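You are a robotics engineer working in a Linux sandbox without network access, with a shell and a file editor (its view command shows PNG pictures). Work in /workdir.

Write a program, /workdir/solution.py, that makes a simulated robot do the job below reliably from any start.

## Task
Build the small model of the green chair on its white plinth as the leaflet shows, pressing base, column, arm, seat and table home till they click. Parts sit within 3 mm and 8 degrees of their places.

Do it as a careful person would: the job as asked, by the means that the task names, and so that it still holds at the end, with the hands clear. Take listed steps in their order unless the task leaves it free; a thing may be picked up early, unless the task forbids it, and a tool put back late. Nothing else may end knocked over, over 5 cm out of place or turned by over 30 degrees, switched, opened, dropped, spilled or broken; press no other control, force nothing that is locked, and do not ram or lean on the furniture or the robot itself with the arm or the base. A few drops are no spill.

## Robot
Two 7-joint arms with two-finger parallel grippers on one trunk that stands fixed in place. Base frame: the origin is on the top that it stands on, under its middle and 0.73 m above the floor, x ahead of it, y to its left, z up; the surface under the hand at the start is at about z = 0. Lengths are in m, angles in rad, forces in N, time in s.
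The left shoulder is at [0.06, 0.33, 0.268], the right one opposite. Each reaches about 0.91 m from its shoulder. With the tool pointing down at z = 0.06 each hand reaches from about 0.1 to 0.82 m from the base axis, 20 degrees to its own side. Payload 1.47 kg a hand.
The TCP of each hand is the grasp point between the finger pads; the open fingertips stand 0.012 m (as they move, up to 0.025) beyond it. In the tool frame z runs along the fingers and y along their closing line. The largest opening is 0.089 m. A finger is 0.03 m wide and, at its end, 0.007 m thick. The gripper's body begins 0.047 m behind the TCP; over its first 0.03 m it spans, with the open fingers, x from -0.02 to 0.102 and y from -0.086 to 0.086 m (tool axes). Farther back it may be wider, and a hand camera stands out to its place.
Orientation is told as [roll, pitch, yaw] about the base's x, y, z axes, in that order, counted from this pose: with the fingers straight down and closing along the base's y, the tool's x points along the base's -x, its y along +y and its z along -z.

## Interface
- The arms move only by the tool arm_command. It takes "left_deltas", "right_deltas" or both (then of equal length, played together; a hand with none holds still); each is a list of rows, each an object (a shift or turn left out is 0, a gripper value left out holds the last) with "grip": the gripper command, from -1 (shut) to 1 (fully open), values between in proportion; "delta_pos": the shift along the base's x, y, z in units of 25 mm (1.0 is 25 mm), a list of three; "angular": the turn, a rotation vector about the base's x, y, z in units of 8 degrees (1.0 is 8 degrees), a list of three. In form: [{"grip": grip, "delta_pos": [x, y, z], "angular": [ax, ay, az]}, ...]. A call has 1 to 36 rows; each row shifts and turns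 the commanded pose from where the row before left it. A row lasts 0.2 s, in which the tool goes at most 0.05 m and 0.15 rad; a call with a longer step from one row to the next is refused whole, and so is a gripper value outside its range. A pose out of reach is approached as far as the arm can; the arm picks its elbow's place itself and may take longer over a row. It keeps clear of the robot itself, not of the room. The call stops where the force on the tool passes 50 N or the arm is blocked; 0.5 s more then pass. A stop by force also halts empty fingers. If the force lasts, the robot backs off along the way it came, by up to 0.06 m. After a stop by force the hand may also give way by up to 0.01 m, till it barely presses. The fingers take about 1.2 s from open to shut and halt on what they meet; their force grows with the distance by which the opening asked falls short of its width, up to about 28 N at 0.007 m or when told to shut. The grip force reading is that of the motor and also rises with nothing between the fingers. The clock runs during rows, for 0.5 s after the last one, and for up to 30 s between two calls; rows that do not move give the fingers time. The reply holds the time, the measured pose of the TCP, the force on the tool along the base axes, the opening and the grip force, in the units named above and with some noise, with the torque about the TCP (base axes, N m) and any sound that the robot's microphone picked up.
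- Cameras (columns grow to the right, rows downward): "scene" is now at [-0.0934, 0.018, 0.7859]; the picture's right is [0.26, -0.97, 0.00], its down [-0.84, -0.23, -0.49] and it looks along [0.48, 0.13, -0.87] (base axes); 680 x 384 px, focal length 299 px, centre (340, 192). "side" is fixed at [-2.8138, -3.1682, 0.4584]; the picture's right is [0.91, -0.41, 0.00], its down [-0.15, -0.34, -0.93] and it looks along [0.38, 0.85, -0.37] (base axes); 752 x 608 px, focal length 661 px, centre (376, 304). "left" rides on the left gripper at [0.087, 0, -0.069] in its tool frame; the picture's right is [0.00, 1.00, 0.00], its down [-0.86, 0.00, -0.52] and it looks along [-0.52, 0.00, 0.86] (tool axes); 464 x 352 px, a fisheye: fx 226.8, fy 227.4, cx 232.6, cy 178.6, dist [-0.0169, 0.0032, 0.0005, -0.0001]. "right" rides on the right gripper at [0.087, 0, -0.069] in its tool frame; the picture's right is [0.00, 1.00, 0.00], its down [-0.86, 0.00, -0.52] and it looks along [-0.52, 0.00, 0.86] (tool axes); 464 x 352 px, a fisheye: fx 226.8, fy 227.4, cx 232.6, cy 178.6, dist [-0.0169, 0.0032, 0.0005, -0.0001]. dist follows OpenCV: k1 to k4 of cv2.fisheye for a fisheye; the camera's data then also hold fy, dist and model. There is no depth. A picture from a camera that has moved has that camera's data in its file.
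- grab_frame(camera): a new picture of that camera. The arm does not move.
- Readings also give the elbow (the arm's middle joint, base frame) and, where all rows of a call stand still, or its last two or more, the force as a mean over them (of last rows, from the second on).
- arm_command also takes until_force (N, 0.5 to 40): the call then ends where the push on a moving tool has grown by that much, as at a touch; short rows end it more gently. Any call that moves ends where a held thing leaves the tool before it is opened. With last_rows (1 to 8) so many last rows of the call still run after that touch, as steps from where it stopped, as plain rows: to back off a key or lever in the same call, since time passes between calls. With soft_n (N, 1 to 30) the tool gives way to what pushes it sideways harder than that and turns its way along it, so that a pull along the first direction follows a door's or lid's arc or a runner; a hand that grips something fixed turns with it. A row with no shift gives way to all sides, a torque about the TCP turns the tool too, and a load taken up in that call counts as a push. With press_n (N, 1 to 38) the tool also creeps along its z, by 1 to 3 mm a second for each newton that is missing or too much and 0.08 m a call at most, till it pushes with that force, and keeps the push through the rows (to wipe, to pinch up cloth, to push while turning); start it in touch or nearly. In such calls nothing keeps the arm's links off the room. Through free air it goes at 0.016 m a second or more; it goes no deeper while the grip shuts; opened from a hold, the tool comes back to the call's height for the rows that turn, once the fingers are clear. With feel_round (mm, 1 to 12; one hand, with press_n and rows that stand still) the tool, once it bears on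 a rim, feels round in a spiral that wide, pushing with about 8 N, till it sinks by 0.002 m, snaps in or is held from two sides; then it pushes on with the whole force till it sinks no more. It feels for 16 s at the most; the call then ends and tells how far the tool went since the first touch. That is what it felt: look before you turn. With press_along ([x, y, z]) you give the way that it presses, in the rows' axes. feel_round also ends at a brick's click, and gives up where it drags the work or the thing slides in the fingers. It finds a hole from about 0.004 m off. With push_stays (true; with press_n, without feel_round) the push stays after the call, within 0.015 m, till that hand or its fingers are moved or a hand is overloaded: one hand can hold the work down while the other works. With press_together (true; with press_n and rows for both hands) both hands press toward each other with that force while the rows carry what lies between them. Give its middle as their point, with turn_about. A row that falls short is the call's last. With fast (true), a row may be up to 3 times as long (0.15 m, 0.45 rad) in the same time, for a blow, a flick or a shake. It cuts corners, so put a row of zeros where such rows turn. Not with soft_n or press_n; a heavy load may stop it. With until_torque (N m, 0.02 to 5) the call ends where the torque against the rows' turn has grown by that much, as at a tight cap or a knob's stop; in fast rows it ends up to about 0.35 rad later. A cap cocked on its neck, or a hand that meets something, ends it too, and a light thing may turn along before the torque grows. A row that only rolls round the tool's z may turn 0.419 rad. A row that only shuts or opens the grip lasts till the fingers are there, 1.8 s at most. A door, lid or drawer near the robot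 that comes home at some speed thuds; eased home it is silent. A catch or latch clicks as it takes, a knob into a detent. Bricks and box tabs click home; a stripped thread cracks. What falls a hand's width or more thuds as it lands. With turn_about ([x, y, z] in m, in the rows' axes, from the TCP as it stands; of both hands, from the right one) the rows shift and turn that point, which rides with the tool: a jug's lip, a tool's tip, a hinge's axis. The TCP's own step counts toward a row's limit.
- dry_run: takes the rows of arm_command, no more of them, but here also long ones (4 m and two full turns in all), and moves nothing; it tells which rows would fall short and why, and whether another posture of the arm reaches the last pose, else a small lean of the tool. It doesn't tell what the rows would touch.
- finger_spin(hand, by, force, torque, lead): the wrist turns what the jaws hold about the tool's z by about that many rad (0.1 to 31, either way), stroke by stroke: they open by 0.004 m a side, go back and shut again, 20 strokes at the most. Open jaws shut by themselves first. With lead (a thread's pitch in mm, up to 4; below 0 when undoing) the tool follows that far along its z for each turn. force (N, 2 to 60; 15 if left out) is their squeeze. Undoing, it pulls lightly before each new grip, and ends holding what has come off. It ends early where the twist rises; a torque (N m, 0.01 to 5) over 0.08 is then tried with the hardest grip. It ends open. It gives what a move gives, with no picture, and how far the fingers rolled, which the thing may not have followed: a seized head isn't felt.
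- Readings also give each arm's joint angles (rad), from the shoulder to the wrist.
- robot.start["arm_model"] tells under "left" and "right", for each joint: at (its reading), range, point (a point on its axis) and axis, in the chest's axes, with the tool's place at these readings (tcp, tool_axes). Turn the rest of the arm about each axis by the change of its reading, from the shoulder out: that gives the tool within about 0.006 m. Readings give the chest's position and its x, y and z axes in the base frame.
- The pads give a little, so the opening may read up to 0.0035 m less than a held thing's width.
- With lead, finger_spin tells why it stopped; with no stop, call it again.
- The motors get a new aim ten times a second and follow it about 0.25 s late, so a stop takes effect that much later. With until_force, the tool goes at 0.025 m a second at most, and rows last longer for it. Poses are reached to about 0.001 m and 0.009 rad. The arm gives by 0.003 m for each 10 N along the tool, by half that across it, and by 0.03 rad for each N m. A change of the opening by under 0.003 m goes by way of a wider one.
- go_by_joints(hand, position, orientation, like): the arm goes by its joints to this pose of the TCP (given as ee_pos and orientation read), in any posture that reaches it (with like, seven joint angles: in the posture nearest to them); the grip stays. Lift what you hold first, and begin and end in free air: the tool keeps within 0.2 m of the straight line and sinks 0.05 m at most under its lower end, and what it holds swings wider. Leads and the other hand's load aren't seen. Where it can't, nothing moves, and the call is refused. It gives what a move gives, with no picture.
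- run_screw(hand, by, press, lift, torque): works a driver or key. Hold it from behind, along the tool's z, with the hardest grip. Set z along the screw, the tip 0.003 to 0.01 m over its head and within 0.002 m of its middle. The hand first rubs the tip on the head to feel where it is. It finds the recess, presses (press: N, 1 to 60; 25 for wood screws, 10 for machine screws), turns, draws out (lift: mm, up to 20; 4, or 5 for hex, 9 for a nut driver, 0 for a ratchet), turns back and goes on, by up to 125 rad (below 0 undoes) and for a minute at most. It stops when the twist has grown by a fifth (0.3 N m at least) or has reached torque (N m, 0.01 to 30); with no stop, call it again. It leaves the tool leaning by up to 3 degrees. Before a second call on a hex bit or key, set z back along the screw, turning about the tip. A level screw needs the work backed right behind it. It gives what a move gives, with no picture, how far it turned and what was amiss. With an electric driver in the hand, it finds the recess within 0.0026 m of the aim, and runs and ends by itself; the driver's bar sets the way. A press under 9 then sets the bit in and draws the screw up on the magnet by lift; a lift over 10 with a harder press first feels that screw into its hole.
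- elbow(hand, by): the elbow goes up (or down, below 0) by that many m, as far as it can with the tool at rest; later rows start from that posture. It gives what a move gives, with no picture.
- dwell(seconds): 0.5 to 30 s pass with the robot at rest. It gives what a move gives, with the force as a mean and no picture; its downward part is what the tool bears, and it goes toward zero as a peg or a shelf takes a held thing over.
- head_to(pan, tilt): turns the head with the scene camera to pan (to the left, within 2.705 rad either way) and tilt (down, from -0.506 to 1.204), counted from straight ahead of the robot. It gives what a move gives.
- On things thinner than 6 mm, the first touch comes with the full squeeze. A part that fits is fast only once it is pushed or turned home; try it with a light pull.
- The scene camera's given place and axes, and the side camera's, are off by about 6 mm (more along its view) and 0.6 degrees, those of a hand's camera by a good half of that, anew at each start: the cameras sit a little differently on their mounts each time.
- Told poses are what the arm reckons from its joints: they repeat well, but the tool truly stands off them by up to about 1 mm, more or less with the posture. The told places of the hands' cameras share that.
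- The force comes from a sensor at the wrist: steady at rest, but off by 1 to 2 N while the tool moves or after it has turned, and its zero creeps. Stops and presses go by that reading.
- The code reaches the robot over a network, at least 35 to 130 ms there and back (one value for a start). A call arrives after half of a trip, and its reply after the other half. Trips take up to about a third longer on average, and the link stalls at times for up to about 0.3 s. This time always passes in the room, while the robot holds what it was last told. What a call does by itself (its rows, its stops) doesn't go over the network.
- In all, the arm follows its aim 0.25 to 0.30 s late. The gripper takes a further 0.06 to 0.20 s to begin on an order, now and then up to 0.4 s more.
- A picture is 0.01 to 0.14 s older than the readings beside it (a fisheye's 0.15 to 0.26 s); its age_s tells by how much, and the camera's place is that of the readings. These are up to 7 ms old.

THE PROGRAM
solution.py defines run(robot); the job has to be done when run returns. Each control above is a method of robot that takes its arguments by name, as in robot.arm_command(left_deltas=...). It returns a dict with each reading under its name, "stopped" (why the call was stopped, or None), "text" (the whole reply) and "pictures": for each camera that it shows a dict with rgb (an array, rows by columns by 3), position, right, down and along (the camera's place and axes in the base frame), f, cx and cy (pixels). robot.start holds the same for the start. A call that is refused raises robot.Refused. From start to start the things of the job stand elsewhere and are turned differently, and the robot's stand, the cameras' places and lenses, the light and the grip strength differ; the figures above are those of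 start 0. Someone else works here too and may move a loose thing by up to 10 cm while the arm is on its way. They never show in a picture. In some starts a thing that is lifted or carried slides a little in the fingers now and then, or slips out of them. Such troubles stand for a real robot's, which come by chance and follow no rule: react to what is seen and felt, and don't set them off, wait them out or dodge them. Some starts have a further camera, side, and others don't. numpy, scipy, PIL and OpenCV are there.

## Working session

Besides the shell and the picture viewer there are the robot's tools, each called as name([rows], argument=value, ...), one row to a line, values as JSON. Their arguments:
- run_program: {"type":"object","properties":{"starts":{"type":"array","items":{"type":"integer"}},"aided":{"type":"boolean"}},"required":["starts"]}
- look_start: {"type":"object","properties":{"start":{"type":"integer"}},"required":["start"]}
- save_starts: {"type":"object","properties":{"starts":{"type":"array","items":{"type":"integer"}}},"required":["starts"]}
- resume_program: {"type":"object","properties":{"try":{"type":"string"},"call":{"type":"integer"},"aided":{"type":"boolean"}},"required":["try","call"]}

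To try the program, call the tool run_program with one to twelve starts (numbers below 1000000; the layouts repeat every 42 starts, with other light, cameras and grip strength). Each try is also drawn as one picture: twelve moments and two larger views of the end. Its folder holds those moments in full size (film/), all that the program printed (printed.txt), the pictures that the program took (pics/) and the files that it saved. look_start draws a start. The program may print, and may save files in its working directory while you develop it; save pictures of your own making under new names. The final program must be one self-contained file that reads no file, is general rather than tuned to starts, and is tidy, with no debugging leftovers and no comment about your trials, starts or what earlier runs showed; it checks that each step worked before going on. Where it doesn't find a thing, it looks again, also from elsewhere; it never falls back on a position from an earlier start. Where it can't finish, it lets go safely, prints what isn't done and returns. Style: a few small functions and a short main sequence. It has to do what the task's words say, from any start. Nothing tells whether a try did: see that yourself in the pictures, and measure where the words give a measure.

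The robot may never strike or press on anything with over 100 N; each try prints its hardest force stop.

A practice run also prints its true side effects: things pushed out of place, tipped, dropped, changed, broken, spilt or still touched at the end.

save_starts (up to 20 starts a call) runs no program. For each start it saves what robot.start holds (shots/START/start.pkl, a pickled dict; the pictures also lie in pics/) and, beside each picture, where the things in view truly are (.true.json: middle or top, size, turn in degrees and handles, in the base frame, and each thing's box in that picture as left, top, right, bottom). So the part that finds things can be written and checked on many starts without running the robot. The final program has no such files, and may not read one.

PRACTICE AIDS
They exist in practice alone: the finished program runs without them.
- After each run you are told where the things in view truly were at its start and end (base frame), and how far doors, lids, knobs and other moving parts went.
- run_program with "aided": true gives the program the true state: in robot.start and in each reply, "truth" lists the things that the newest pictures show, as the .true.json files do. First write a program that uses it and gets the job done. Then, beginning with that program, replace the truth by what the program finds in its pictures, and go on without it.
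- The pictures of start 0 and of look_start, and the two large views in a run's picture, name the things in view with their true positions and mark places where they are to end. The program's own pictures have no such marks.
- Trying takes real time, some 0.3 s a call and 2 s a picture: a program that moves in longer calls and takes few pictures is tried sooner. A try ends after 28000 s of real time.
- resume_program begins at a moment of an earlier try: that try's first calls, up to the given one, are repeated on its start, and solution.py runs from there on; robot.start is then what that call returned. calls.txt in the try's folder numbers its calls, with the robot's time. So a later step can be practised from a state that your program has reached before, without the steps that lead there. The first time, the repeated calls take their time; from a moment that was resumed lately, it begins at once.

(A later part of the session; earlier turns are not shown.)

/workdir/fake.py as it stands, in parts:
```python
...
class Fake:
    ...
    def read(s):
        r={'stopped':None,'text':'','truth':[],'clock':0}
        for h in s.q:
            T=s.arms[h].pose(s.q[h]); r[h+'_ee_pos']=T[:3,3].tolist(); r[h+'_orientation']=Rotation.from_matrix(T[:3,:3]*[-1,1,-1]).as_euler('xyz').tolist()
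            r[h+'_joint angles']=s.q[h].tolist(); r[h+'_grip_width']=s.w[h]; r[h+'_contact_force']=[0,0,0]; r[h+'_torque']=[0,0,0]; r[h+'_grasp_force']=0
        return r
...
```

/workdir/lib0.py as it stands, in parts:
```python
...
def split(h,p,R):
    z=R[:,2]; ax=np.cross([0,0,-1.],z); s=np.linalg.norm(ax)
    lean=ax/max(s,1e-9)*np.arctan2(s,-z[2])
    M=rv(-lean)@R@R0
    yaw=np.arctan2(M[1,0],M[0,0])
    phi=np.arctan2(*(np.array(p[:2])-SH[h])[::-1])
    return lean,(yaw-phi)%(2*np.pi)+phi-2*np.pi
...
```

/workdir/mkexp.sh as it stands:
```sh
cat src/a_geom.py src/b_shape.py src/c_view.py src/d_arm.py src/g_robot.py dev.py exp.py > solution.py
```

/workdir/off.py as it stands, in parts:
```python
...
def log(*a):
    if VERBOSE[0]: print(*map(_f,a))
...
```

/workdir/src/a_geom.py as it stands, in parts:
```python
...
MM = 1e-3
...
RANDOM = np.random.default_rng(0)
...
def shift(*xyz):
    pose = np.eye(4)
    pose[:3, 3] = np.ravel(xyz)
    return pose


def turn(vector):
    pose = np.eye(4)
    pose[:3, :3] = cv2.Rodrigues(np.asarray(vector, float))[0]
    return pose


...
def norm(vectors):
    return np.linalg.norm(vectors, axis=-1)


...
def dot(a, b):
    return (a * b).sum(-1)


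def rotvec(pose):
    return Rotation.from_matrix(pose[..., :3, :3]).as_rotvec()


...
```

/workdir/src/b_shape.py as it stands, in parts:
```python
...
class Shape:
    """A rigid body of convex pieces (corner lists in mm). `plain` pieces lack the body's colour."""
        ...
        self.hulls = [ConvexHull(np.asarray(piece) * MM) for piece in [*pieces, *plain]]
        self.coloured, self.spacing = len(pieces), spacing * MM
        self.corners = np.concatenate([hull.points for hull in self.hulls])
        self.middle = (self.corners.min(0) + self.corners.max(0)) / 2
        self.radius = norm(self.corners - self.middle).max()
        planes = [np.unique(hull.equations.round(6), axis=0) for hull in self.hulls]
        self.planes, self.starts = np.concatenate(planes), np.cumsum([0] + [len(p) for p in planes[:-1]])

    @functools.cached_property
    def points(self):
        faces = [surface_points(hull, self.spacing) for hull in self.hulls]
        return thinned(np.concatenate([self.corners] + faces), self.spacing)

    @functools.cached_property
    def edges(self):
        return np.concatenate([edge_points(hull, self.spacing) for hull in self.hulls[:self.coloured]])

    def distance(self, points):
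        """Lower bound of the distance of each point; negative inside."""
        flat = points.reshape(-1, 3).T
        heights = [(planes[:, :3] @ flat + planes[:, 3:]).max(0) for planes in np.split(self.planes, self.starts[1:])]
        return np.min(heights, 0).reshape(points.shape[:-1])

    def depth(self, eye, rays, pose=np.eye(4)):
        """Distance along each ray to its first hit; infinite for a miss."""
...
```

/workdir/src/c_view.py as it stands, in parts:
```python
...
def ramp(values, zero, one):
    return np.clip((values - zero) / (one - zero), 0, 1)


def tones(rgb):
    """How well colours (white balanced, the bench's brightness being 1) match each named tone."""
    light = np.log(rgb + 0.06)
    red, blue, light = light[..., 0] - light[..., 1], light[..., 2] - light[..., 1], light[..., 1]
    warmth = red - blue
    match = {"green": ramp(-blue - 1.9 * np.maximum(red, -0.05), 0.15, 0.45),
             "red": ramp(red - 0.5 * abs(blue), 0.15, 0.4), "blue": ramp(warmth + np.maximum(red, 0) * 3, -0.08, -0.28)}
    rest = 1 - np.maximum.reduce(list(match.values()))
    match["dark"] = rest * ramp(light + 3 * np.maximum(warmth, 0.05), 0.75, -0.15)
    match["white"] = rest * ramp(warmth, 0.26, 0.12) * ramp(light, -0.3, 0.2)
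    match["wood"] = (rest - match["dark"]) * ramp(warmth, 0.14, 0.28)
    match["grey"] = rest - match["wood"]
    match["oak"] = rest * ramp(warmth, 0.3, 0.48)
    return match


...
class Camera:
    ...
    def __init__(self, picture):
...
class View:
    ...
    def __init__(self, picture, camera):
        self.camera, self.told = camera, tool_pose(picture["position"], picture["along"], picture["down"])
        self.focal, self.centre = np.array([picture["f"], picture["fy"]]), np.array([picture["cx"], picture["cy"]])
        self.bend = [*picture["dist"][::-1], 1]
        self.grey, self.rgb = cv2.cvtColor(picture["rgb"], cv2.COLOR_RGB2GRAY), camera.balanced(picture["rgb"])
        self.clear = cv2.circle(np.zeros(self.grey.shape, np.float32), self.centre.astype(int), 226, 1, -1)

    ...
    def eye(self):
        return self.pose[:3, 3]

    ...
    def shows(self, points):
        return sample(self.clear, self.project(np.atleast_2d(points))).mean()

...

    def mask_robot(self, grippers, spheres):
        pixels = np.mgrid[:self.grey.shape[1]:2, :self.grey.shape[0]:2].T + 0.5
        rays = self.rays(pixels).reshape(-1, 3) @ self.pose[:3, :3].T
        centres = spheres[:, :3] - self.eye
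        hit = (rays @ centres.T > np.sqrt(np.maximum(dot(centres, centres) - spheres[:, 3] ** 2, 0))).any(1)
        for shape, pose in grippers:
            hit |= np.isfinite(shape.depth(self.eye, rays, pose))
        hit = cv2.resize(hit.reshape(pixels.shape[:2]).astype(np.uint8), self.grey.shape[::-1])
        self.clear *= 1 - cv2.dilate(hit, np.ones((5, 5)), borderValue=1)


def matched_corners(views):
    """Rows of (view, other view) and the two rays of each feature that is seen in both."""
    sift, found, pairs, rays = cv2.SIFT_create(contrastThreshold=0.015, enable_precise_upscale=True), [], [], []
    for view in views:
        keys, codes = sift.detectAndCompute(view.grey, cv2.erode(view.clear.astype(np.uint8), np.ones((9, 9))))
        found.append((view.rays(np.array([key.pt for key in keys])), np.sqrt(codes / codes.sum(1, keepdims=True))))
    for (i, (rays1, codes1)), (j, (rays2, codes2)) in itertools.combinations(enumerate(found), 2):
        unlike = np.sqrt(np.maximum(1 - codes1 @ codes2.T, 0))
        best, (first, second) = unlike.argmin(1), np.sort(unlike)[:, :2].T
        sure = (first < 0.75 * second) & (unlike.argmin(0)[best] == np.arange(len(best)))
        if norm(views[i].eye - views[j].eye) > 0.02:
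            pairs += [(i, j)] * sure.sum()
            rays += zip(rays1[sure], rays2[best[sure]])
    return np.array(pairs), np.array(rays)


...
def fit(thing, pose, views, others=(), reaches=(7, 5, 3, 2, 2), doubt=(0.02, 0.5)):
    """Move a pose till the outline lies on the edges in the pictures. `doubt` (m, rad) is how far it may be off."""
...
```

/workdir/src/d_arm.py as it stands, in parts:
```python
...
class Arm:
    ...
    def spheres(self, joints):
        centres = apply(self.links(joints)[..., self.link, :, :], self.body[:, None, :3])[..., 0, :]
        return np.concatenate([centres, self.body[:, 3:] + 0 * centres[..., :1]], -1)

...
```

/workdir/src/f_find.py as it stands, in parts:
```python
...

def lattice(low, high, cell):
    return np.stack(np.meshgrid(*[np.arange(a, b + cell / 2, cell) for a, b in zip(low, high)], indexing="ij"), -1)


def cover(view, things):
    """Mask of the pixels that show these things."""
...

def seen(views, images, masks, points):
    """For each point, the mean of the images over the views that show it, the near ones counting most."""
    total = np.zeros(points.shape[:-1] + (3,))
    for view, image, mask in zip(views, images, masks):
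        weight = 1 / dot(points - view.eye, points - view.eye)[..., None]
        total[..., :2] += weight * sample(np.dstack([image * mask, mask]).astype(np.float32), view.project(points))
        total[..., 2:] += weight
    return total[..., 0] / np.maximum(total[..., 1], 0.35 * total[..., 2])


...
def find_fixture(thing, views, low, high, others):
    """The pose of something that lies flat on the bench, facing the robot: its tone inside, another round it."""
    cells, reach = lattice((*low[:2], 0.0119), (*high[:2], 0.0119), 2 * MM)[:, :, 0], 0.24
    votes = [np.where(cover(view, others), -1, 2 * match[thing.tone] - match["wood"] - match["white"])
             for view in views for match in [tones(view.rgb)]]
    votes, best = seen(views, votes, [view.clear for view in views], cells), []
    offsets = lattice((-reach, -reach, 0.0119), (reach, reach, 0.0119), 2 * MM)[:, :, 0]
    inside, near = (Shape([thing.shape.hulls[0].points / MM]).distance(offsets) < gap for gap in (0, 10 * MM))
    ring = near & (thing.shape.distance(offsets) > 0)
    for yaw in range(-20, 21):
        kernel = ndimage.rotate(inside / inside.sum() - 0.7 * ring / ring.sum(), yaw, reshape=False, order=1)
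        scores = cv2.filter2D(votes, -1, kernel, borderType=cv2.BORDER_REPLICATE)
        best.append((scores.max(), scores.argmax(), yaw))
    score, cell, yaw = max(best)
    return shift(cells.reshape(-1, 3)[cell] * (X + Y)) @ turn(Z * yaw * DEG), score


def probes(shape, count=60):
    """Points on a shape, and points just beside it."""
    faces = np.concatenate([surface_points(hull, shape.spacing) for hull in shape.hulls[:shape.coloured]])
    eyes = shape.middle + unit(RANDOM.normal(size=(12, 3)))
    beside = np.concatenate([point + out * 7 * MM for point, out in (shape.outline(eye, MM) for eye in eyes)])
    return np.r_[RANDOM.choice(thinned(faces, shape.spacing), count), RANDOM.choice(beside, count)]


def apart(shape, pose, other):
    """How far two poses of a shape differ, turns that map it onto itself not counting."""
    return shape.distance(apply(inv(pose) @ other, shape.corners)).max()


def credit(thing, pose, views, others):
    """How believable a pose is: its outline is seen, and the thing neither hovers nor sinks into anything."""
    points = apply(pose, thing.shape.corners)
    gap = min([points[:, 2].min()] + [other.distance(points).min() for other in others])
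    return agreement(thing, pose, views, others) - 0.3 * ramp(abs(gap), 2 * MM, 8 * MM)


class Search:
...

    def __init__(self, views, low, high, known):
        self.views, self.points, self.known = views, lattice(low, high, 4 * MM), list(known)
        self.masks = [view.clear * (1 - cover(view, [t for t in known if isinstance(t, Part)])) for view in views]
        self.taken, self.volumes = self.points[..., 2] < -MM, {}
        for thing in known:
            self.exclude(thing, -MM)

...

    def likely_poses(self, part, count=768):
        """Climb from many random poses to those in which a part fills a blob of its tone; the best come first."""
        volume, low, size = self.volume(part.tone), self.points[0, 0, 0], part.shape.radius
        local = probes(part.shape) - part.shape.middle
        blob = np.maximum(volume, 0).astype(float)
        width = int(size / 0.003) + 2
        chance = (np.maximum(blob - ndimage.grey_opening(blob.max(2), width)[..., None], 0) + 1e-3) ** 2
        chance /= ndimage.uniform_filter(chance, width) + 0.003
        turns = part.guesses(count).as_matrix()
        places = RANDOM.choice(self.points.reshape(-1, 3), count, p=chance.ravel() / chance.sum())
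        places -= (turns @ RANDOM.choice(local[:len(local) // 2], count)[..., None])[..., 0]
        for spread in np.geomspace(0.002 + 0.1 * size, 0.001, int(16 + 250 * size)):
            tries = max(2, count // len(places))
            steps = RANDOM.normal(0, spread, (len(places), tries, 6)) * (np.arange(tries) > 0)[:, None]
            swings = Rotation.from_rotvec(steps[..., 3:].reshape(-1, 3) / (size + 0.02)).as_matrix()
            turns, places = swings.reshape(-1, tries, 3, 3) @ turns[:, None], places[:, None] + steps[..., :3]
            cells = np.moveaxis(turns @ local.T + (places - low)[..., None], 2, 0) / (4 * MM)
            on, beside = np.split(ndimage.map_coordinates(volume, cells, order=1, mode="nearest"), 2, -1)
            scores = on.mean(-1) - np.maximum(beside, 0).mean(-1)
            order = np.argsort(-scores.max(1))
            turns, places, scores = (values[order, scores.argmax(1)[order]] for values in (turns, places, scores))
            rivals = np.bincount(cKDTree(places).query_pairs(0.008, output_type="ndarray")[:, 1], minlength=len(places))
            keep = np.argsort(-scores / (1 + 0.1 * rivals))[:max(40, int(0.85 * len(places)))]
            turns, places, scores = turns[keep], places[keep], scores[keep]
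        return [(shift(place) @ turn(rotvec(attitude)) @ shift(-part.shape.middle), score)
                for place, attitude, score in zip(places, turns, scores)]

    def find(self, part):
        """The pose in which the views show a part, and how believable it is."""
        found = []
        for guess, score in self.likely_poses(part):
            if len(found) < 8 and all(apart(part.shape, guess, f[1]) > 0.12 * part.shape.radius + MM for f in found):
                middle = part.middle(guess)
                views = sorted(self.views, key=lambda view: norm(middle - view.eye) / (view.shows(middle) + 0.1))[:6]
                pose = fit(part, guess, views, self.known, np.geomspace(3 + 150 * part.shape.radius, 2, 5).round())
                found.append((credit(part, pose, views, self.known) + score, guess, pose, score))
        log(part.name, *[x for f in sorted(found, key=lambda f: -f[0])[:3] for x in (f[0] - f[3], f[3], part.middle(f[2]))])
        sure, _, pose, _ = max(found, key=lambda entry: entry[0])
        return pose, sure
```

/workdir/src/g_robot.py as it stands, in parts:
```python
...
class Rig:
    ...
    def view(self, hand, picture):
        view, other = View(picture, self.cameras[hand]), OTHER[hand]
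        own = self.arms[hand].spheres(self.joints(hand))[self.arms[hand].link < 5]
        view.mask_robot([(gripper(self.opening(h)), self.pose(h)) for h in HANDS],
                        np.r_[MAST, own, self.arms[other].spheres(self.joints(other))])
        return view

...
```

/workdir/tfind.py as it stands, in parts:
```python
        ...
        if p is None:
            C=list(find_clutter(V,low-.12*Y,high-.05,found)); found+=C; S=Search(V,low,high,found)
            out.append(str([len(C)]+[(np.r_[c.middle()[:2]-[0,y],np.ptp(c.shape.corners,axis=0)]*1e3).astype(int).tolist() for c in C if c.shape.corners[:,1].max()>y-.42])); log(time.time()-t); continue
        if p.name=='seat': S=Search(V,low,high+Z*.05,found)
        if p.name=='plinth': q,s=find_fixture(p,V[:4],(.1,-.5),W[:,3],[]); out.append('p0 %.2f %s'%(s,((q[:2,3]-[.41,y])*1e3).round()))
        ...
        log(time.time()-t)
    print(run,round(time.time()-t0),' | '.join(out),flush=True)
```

View /workdir/tmp/s.png

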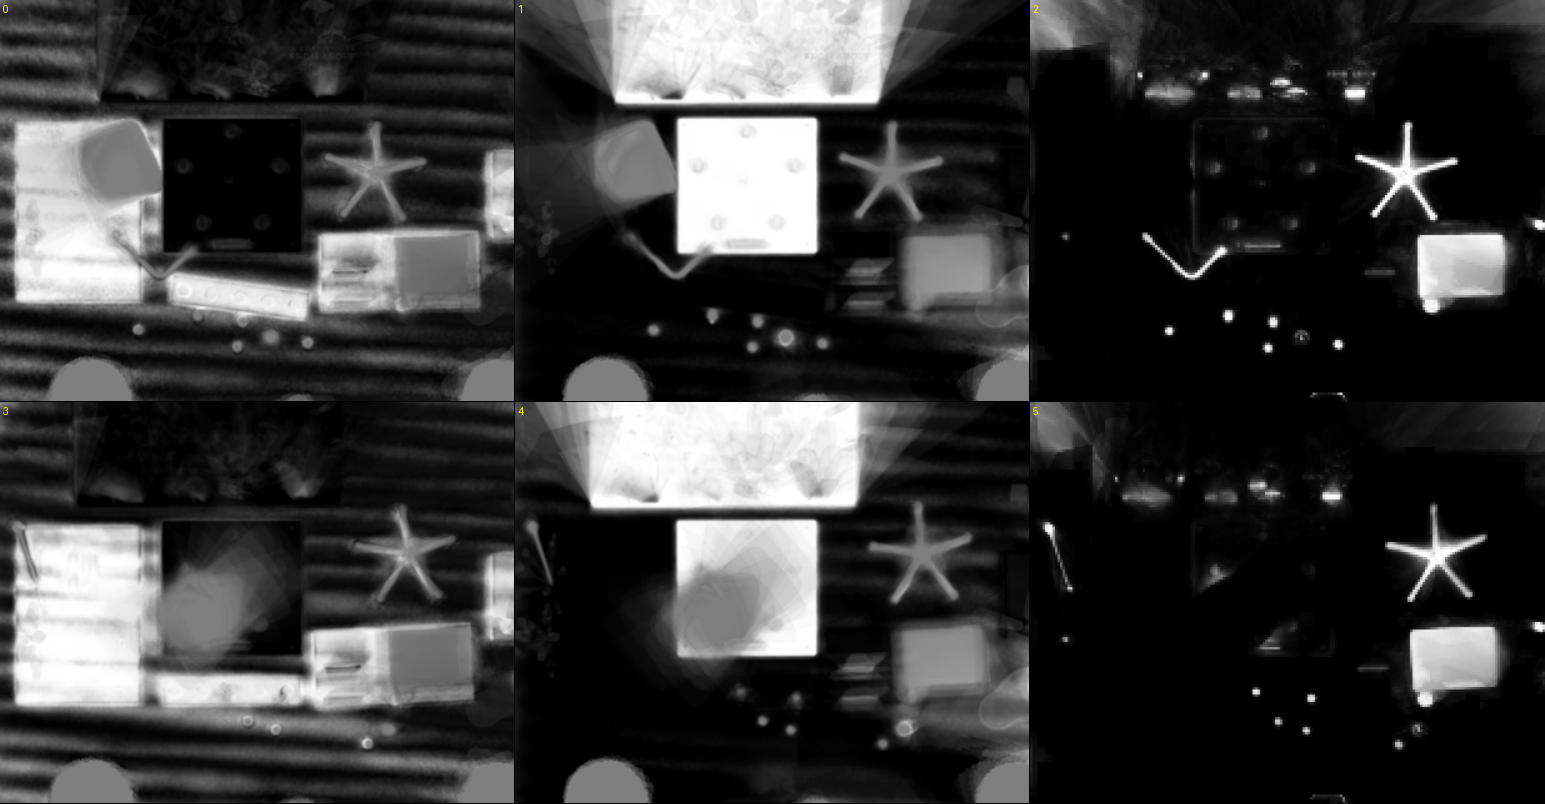

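```bash
cd /workdir; python - <<'E'
p='src/f_find.py'; s=open(p).read()
a=s.index('    def likely_poses'); 
s=s[:a]+'''    def find(self, part):
        """The pose in which the views show a part, and how believable it is."""
        volume, found = self.volume(part.tone), []
        guesses = [guess for cell in blobs(volume, part.shape.radius)
                   for guess in likely_poses(part, volume, cell, self.points[tuple(cell)])]
        for score, guess in sorted(guesses, key=lambda entry: -entry[0])[:8]:
            middle = part.middle(guess)
            views = sorted(self.views, key=lambda view: norm(middle - view.eye) / (view.shows(middle) + 0.1))[:6]
            pose = fit(part, guess, views, self.known, np.geomspace(3 + 150 * part.shape.radius, 2, 5).round())
            found.append((credit(part, pose, views, self.known) + score, pose, score))
        log(part.name, *[x for f in sorted(found, key=lambda f: -f[0])[:3] for x in (f[0] - f[2], f[2], part.middle(f[1]))])
        sure, pose, _ = max(found, key=lambda entry: entry[0], default=(0, None, 0))
        return pose, sure
'''
s=s.replace('''def credit(''','''def blobs(volume, radius):
    """The cells round which most of a volume's weight lies within about a radius."""
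    weight = [ndimage.gaussian_filter(np.maximum(volume, 0), share * radius / CELL, truncate=2.5, mode="nearest")
              for share in (0.4, 1)]
    weight = weight[0] - 0.8 * weight[1]
    peaks = np.argwhere((weight == ndimage.maximum_filter(weight, 5)) & (weight > 0.15 * weight.max()))
    return peaks[np.argsort(-weight[tuple(peaks.T)])[:6]]


def likely_poses(part, volume, cell, place):
    """Climb from many random poses round a cell to a few, with scores, in which a part fills the blob there."""
    size, local = part.shape.radius, probes(part.shape)
    pivot, first = local[:len(local) // 2].mean(0), np.maximum(cell - int(2 * size / CELL) - 4, 0)
    volume = volume[tuple(map(slice, first, cell + int(2 * size / CELL) + 5))]
    count = int(80 + 3000 * size)
    turns, places = part.guesses(count).as_matrix(), RANDOM.normal(0, 0.1 * size, (count, 3))
    for blur in (0.15, 0.06, 0):
        blurred = ndimage.gaussian_filter(volume, blur * size / CELL)
        for _ in range(8):
            tries = max(3, count // len(places))
            steps = RANDOM.normal(0, MM + 0.6 * blur * size, (len(places), tries, 6)) * (np.arange(tries) > 0)[:, None]
            swings = Rotation.from_rotvec(steps[..., 3:].reshape(-1, 3) / (size + 0.01)).as_matrix()
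            turns, places = swings.reshape(-1, tries, 3, 3) @ turns[:, None], places[:, None] + steps[..., :3]
            cells = (turns @ (local - pivot).T + places[..., None]) / CELL + (cell - first)[:, None]
            on, beside = np.split(ndimage.map_coordinates(blurred, np.moveaxis(cells, 2, 0), order=1, mode="nearest"), 2, -1)
            scores = on.mean(-1) - np.maximum(beside, 0).mean(-1) * (1 - 6 * blur)
            keep = np.argsort(-scores.max(1))[:max(16, int(0.85 * len(places)))]
            turns, places, scores = (values[keep, scores.argmax(1)[keep]] for values in (turns, places, scores))
    found = []
    for score, attitude, offset in zip(scores, turns, places):
        pose = shift(place + offset) @ turn(rotvec(attitude)) @ shift(-pivot)
        if len(found) < 4 and all(apart(part.shape, pose, other) > 0.12 * size + MM for _, other in found):
            found.append((score, pose))
    return found


def credit(''',1).replace("lattice(low, high, 4 * MM)","lattice(low, high, CELL)").replace("def lattice(","CELL = 4 * MM\n\n\ndef lattice(",1).replace("def probes(","@functools.cache\ndef probes(")
s=s.replace('''    inside, near = (Shape([thing.shape.hulls[0].points / MM]).distance(offsets) < gap for gap in (0, 10 * MM))
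    ring = near & (thing.shape.distance(offsets) > 0)
''','''    gap = Shape([thing.shape.hulls[0].points / MM]).distance(offsets)
    inside, ring = (gap < 0) * (1 + 5 * (gap > -0.015)), (gap < 0.018) & (thing.shape.distance(offsets) > 0.003)
''').replace("- 0.7 * ring","- ring")
open(p,'w').write(s)
p='src/c_view.py'; s=open(p).read()
s=s.replace('ramp(warmth, 0.3, 0.48)','ramp(warmth + 0.1 * light, 0.32, 0.52)')
open(p,'w').write(s)
E
export OMP_NUM_THREADS=1 OPENBLAS_NUM_THREADS=1; (python tfind.py 024_start5 024_start9 024_start10 &  python tfind.py 024_start24 025_start13 025_start15; wait)
```

```text
024_start5 30 [735. 381. 735. 381.] | p0 1.38 [2. 2.] | <[-0.4, -0.5, 0.0] [-0.0, -0.0, -0.0]> | plih 1.3 | leat 1.5[-7, -40, 0] t0/0 | pard 1.1 | tabt 1.0 | strp 1.0[3, 4, -1] t0/0 | seat 1.5 | tabe 1.5 | stae 1.5 | [5] | sign 1.3[-2, 0, -3] t9/0 | tabt 0.9[286, 395, -10] t16/0 | bote 1.1 | swim 0.3[187, 73, 31] t20/2 | coln 0.6[-19, -311, -14] t17/0 | casr 1.3 | casr 1.3[-10, 139, -7] t104/0 | casr 1.3 | casr 1.1[0, -1, -6] t173/0 | casr 1.3
024_start24 32 [735. 381. 730. 381.] | p0 1.08 [-2.  0.] | <[-0.2, -0.1, 0.0] [0.0, 0.0, -0.0]> | plih 1.1 | leat 1.4[-8, -2, 0] t0/0 | pard 1.0 | tabt 0.6[5, 6, 0] t0/0 | strp 1.0 | seat 1.7 | tabe 1.3 | stae 1.4 | [5] | sign 1.2 | tabt 0.8[101, 205, 6] t121/0 | bote 1.2 | swim 0.4[471, -51, 105] t14/88 | coln 0.7[293, -170, 80] t30/0 | casr 1.3[0, -4, 0] t43/0 | casr 1.1[-43, 116, -2] t130/0 | casr 0.9[44, 37, 4] t83/0 | casr 1.2[4, -1, -3] t91/0 | casr 0.7[436, 268, 2] t41/0
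025_start13 33 [735. 381. 735. 381.] | p0 1.54 [ 2. -2.] | <[0.4, -1.9, -0.0] [-0.0, 0.0, -0.2]> | plih 1.4 | leat 1.6[-7, -2, 0] t0/0 | pard 1.0 | tabt 0.8[4, 5, 0] t0/0 | strp 1.2 | seat 1.6 | tabe 1.6 | stae 1.5 | [5] | sign 1.4 | tabt 0.9[247, 232, -9] t116/0 | bote 1.1 | swim 0.3[561, 505, 6] t40/2 | coln 0.6[385, 68, 4] t21/0 | casr 1.4 | casr 1.3[0, -2, 0] t25/0 | casr 1.0[-69, 18, -2] t58/90 | casr 0.6[474, 250, 47] t29/0 | casr 1.1[3, 2, -3] t97/0
024_start9 36 [735. 381. 735. 381.] | p0 1.38 [0. 0.] | <[-0.3, -0.2, 0.0] [-0.0, 0.0, -0.0]> | plih 1.4 | leat 1.6[-9, -8, 0] t0/0 | pard 1.1[-2, -6, 0] t0/0 | tabt 0.9 | strp 1.1 | seat 1.5 | tabe 1.5 | stae 1.5 | [5] | sign 1.4 | tabt 0.9[81, 114, -17] t91/0 | bote 1.3 | swim 0.0[544, 179, -38] t124/2 | coln 0.7[348, 63, -7] t117/0 | casr 1.1[-40, 155, -8] t114/0 | casr 1.2 | casr 0.9[-1, -2, -6] t165/0 | casr 0.6[283, -112, 24] t15/14 | casr 1.2
025_start15 40 [735. 381. 735. 381.] | p0 1.17 [ 0. -2.] | <[-1.3, 0.3, -0.0] [0.0, 0.0, 0.1]> | plih 1.1 | leat 1.6[-10, -1, 0] t0/0 | pard 1.2 | tabt 0.7[1, 6, 0] t0/0 | strp 1.1 | seat 1.6 | tabe 1.4 | stae 1.4 | [4] | sign 1.5 | tabt 0.9[166, 232, 20] t79/0 | bote 1.1 | swim 0.2[271, -813, -29] t43/2 | coln 0.6[79, -217, -16] t86/0 | casr 1.3[263, 329, -10] t92/0 | casr 1.2[-2, 3, -4] t105/16 | casr 1.1[-2, 4, -5] t93/0 | casr 1.1[-1, -3, -2] t70/0 | casr 0.6[520, -341, -20] t103/16
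024_start10 39 [735. 386. 735. 381.] | p0 1.57 [0. 0.] | <[-0.4, -0.2, -0.0] [0.0, 0.0, 0.0]> | plih 1.6 | leat 1.6[-7, -2, 0] t0/0 | pard 0.9 | tabt 0.7[3, 5, 0] t0/0 | strp 1.0 | seat 1.6 | tabe 1.4 | stae 1.6 | [5] | sign 1.5 | tabt 0.9[228, 113, 3] t40/0 | bote 1.2 | swim 0.2[472, -603, -48] t122/76 | coln 0.6[291, -99, 79] t33/0 | casr 1.4[2, 0, 3] t22/90 | casr 1.4 | casr 1.3[4, -2, -4] t91/0 | casr 1.2[110, 14, 14] t105/90 | casr 1.1[148, 35, 20] t37/0
```

```bash
cd /workdir; python - <<'E'
p='src/f_find.py'; s=open(p).read()
s=s.replace('''    def __init__(self, views, low, high, known):''','''    def __init__(self, views, low, high, known, walls):''')
s=s.replace('''        self.masks = [view.clear * (1 - cover(view, [t for t in known if isinstance(t, Part)])) for view in views]
''','''        hiding = [thing for thing in known if thing.shape.middle[2] > 0.03 or isinstance(thing, Part)]
        self.masks = [view.clear * bench_mask(view, walls) * (1 - cover(view, hiding)) for view in views]
''')
s=s.replace('''def seen(''','''def bench_mask(view, walls):
    """Mask of the pixels that look down between the walls."""
    rays = view.pixel_rays()
    ends = view.eye + rays * view.eye[2] / np.maximum(-rays[..., 2:], 0.01)
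    return cv2.resize(((ends @ walls[:, :3].T + walls[:, 3]).min(-1) > 0).astype(np.float32), view.grey.shape[::-1])


def seen(''',1)
s=s.replace('''        volume, found = self.volume(part.tone), []
''','''        volume, found = self.volume(part.tone), []
        girth = int(0.9 * sum(hull.area for hull in part.shape.hulls) ** 0.5 / CELL)
        volume -= ndimage.grey_opening(np.where(self.taken, 1, volume), (girth, girth, 1), mode="nearest") * ~self.taken
''')
open(p,'w').write(s)
p='src/c_view.py'; s=open(p).read()
a=s.index('    def mask_robot'); b=s.index('def matched_corners')
s=s[:a]+'''    def pixel_rays(self):
        """Directions in the base frame through every other pixel."""
        return self.rays(np.mgrid[:self.grey.shape[1]:2, :self.grey.shape[0]:2].T + 0.5) @ self.pose[:3, :3].T

    def mask_robot(self, grippers, spheres):
        rays, centres = self.pixel_rays(), spheres[:, :3] - self.eye
        hit = (rays @ centres.T > np.sqrt(np.maximum(dot(centres, centres) - spheres[:, 3] ** 2, 0))).any(-1)
        for shape, pose in grippers:
            hit |= np.isfinite(shape.depth(self.eye, rays.reshape(-1, 3), pose)).reshape(hit.shape)
        self.clear *= 1 - cv2.dilate(cv2.resize(hit.astype(np.uint8), self.grey.shape[::-1]), np.ones((5, 5)), borderValue=1)


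'''+s[b:]
open(p,'w').write(s)
s=open('tfind.py').read().replace("found); S","found); S").replace("high,found)\n","high,found,W)\n").replace("Z*.05,found)","Z*.05,found,W)")
s=s.replace("    print(run,","    pickle.dump((W,found),open(f'tmp/{run}.found','wb'))\n    out=[o for o in out[3:] if '[' in o[1:] or not (o[0]=='[' or o[-3]=='1')]; print(run,")
open('tfind.py','w').write(s)
E
export OMP_NUM_THREADS=1 OPENBLAS_NUM_THREADS=1; (python tfind.py 024_start5 024_start9 024_start10 &  python tfind.py 024_start24 025_start13 025_start15; wait)
```

```text
024_start5 25 leat 1.5[-7, -40, 0] t0/0 | strp 1.0[3, 4, -1] t0/0 | coln 0.8[-192, -475, -11] t11/0 | casr 1.3[0, -4, -4] t109/0 | casr 1.2[0, -5, -3] t105/0 | casr 1.2[-1, 3, 0] t58/0 | casr 1.0[1, 0, -7] t177/0 | casr 0.8[130, -146, 12] t44/0
024_start24 27 leat 1.4[-8, -2, 0] t0/0 | tabt 0.6[5, 6, 0] t0/0 | tabt 1.5[-1, 0, 0] t177/0 | coln 0.8[-19, -200, -12] t3/0 | casr 0.8[19, 198, 24] t6/0
024_start9 30 leat 1.6[-9, -8, 0] t0/0 | pard 1.1[-2, -6, 0] t0/0 | tabt 0.9 | swim 0.5[-6, 10, 0] t4/2 | coln 0.6[-141, -176, -45] t90/0 | casr 0.9[-35, 155, -7] t91/0 | casr 0.6[130, 173, 27] t8/0
025_start13 35 leat 1.6[-7, -2, 0] t0/0 | tabt 0.8[4, 5, 0] t0/0 | swim 0.9[2, -11, -2] t16/2 | coln 0.8[-38, -384, -15] t29/0 | casr 1.3[1, 4, -3] t89/0 | casr 0.6[-172, -2, 63] t21/90
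024_start10 29 leat 1.6[-7, -2, 0] t0/0 | pard 0.9 | tabt 0.7[3, 5, 0] t0/0 | swim 1.1[-1, -16, 2] t77/76 | coln 0.8[-126, -262, -14] t3/0 | casr 1.0[149, 36, 20] t19/0
025_start15 28 leat 1.6[-10, -1, 0] t0/0 | tabt 0.7[1, 6, 0] t0/0 | swim 0.6[19, -33, -33] t79/2 | coln 0.7[-96, -401, 1] t13/0 | casr 1.1[263, 333, -10] t101/0
```

```bash
cd /workdir && ls && wc -l src/*.py && cat src/a_geom.py src/b_shape.py
```

```text
dev.py
exp.py
fake.py
fitparts.py
fitseat.py
lib0.py
lib1.py
lib2.py
log.txt
mkexp.sh
off.py
pics
runs
shots
shots.pkl
solution.py
src
start0
swings.txt
tfind.py
tmp
tools_sheet.py
truth.py
vis0.py
   74 src/a_geom.py
  123 src/b_shape.py
  187 src/c_view.py
  187 src/d_arm.py
  108 src/e_parts.py
  182 src/f_find.py
  116 src/g_robot.py
  977 total
import functools
import itertools

import cv2
import numpy as np
from scipy import ndimage
from scipy.optimize import least_squares
from scipy.spatial import ConvexHull, cKDTree
from scipy.spatial.transform import Rotation

MM = 1e-3
DEG = np.pi / 180
X, Y, Z = np.eye(3)
HANDS = ("left", "right")
OTHER = {"left": "right", "right": "left"}
WIDE = 0.089
RANDOM = np.random.default_rng(0)


class Failed(Exception):
    """A step did not work out."""


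# ---------------------------------------------------------------- poses (4 x 4 matrices)

def shift(*xyz):
    pose = np.eye(4)
    pose[:3, 3] = np.ravel(xyz)
    return pose


def turn(vector):
    pose = np.eye(4)
    pose[:3, :3] = cv2.Rodrigues(np.asarray(vector, float))[0]
    return pose


def inv(pose):
    return np.linalg.inv(pose)


def apply(pose, points):
    return points @ np.swapaxes(pose[..., :3, :3], -1, -2) + pose[..., None, :3, 3]


def norm(vectors):
    return np.linalg.norm(vectors, axis=-1)


def unit(vectors):
    return vectors / (norm(vectors)[..., None] + 1e-12)


def dot(a, b):
    return (a * b).sum(-1)


def rotvec(pose):
    return Rotation.from_matrix(pose[..., :3, :3]).as_rotvec()


def tool_pose(place, along, closing):
    """Tool at a place, with its fingers along one direction and closing along another."""
    pose = shift(place)
    z = unit(np.asarray(along, float))
    y = unit(closing - z * dot(z, np.asarray(closing, float)))
    pose[:3, :3] = np.column_stack([np.cross(y, z), y, z])
    return pose


def pointing_down(place, yaw, pitch=0.0):
    return shift(place) @ turn(Z * yaw) @ turn(Y * (np.pi + pitch))


# ---------------------------------------------------------------- shapes

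def box(x, y, z):
    return np.array(list(itertools.product(x, y, z)), float)


def lathe(profile, at=(0, 0), sides=16):
    """Solid of revolution about a vertical axis, from (radius, height) pairs."""
    angles = np.arange(sides) * 2 * np.pi / sides
    return np.array([(at[0] + r * np.cos(a), at[1] + r * np.sin(a), z) for r, z in profile for a in angles])


def post(radius, bottom, top, at=(0, 0)):
    return lathe([(radius, bottom), (radius, top)], at)


def rod(start, end, radius):
    frame = tool_pose(start, np.subtract(end, start), np.array([0.3, 0.9, 0.1]))
    return apply(frame, lathe([(radius, 0), (radius, norm(np.subtract(end, start)))], sides=12))


def thinned(points, spacing):
    return points[np.unique(np.round(points / spacing).astype(np.int64) @ [1, 1 << 20, 1 << 40], True)[1]]


def surface_points(hull, spacing):
    points = []
    for corners in hull.points[hull.simplices]:
        n = int(np.ceil(norm(corners - np.roll(corners, 1, 0)).max() / spacing * 1.4))
        u, v = np.triu_indices(n + 1)
        points.append(np.column_stack([u, v - u, n - v]) / n @ corners)
    return np.concatenate(points)


def edge_points(hull, spacing):
    """Rows of (point, edge direction, normal of one face, normal of the other face)."""
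    rows = []
    for face, neighbours in enumerate(hull.neighbors):
        for other in neighbours[neighbours > face]:
            n1, n2 = hull.equations[[face, other], :3]
            a, b = hull.points[list(set(hull.simplices[face]) & set(hull.simplices[other]))]
            n = max(1, round(norm(b - a) / spacing)) if n1 @ n2 < 0.99999 else 0
            rows += [(a + (b - a) * (k + 0.5) / n, b - a, n1, n2) for k in range(n)]
    return np.array(rows)


class Shape:
    """A rigid body of convex pieces (corner lists in mm). `plain` pieces lack the body's colour."""

    def __init__(self, pieces, plain=(), spacing=2.5):
        self.hulls = [ConvexHull(np.asarray(piece) * MM) for piece in [*pieces, *plain]]
        self.coloured, self.spacing = len(pieces), spacing * MM
        self.corners = np.concatenate([hull.points for hull in self.hulls])
        self.middle = (self.corners.min(0) + self.corners.max(0)) / 2
        self.radius = norm(self.corners - self.middle).max()
        planes = [np.unique(hull.equations.round(6), axis=0) for hull in self.hulls]
        self.planes, self.starts = np.concatenate(planes), np.cumsum([0] + [len(p) for p in planes[:-1]])

    def points(self):
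        faces = [surface_points(hull, self.spacing) for hull in self.hulls]
        return thinned(np.concatenate([self.corners] + faces), self.spacing)

    def edges(self):
        return np.concatenate([edge_points(hull, self.spacing) for hull in self.hulls[:self.coloured]])

    def distance(self, points):
        """Lower bound of the distance of each point; negative inside."""
        flat = points.reshape(-1, 3).T
        heights = [(planes[:, :3] @ flat + planes[:, 3:]).max(0) for planes in np.split(self.planes, self.starts[1:])]
        return np.min(heights, 0).reshape(points.shape[:-1])

    def depth(self, eye, rays, pose=np.eye(4)):
        """Distance along each ray to its first hit; infinite for a miss."""
        eye, rays, depth = (eye - pose[:3, 3]) @ pose[:3, :3], rays @ pose[:3, :3], np.full(len(rays), np.inf)
        near = rays @ (self.middle - eye) > np.emath.sqrt(norm(self.middle - eye) ** 2 - self.radius ** 2).real
        near |= norm(self.middle - eye) < self.radius
        if not near.any():
            return depth
        slope = (self.planes[:, :3] @ rays[near].T + 1e-12).astype(np.float32)
        cross = -(self.planes[:, :3] @ eye + self.planes[:, 3]).astype(np.float32)[:, None] / slope
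        enter = np.maximum.reduceat(np.where(slope < 0, cross, -np.inf), self.starts)
        leave = np.minimum.reduceat(np.where(slope > 0, cross, np.inf), self.starts)
        depth[near] = np.where((enter < leave) & (enter > 0), enter, np.inf).min(0)
        return depth

    def outline(self, eye, pixel):
        """Points of the outline seen from an eye, and the outward direction at each."""
        point, edge, n1, n2 = self.edges.transpose(1, 0, 2)
        rim = dot(point - eye, n1) * dot(point - eye, n2) < 0
        point, out = point[rim], unit(np.cross(edge[rim], point[rim] - eye))
        out *= np.sign(dot(out, (n1 + n2)[rim]))[:, None]
        for step in (0.4, 2.5):
            free = np.isinf(self.depth(eye, unit(point - eye) + out * pixel * step))
            point, out = point[free], out[free]
        return point, out


def fingertip(opening):
    """How far the fingertips stand beyond the TCP."""
    return np.interp(opening, [0, 0.03, 0.06, 0.089], [0.0245, 0.0245, 0.0205, 0.012])


@functools.cache
def gripper_shape(opening_mm):
    half, tip = opening_mm / 2, fingertip(opening_mm * MM) / MM
    knuckle = np.interp(opening_mm, [0, 30, 89], [-36, -44, -62])
    finger = [box((-16, 16), (half, half + 7), (tip - 12, tip)),
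              box((-16, 16), (half, half + 13), (tip - 42, tip - 11)),
              np.r_[box((-13, 13), (half, half + 13), (tip - 42, -60)),
                    box((-9, 9), [min(half + 50, 87)], (knuckle, knuckle - 15))]]
    body = [box((-33, 33), (-51, 51), (-110, -45)), lathe([(44, -160), (48, -100)], sides=8),
            box((-62, -30), (-20, 20), (-124, -78)),
            [(x, y, z) for x, z in [(71, -77), (88, -64), (101, -64), (112, -85), (92, -100), (35, -128), (35, -108)]
             for y in (-18, 18)]]
    return Shape(finger + [piece * [1, -1, 1] for piece in finger] + body, spacing=8)


def gripper(opening):
    return gripper_shape(round(opening / MM))
```

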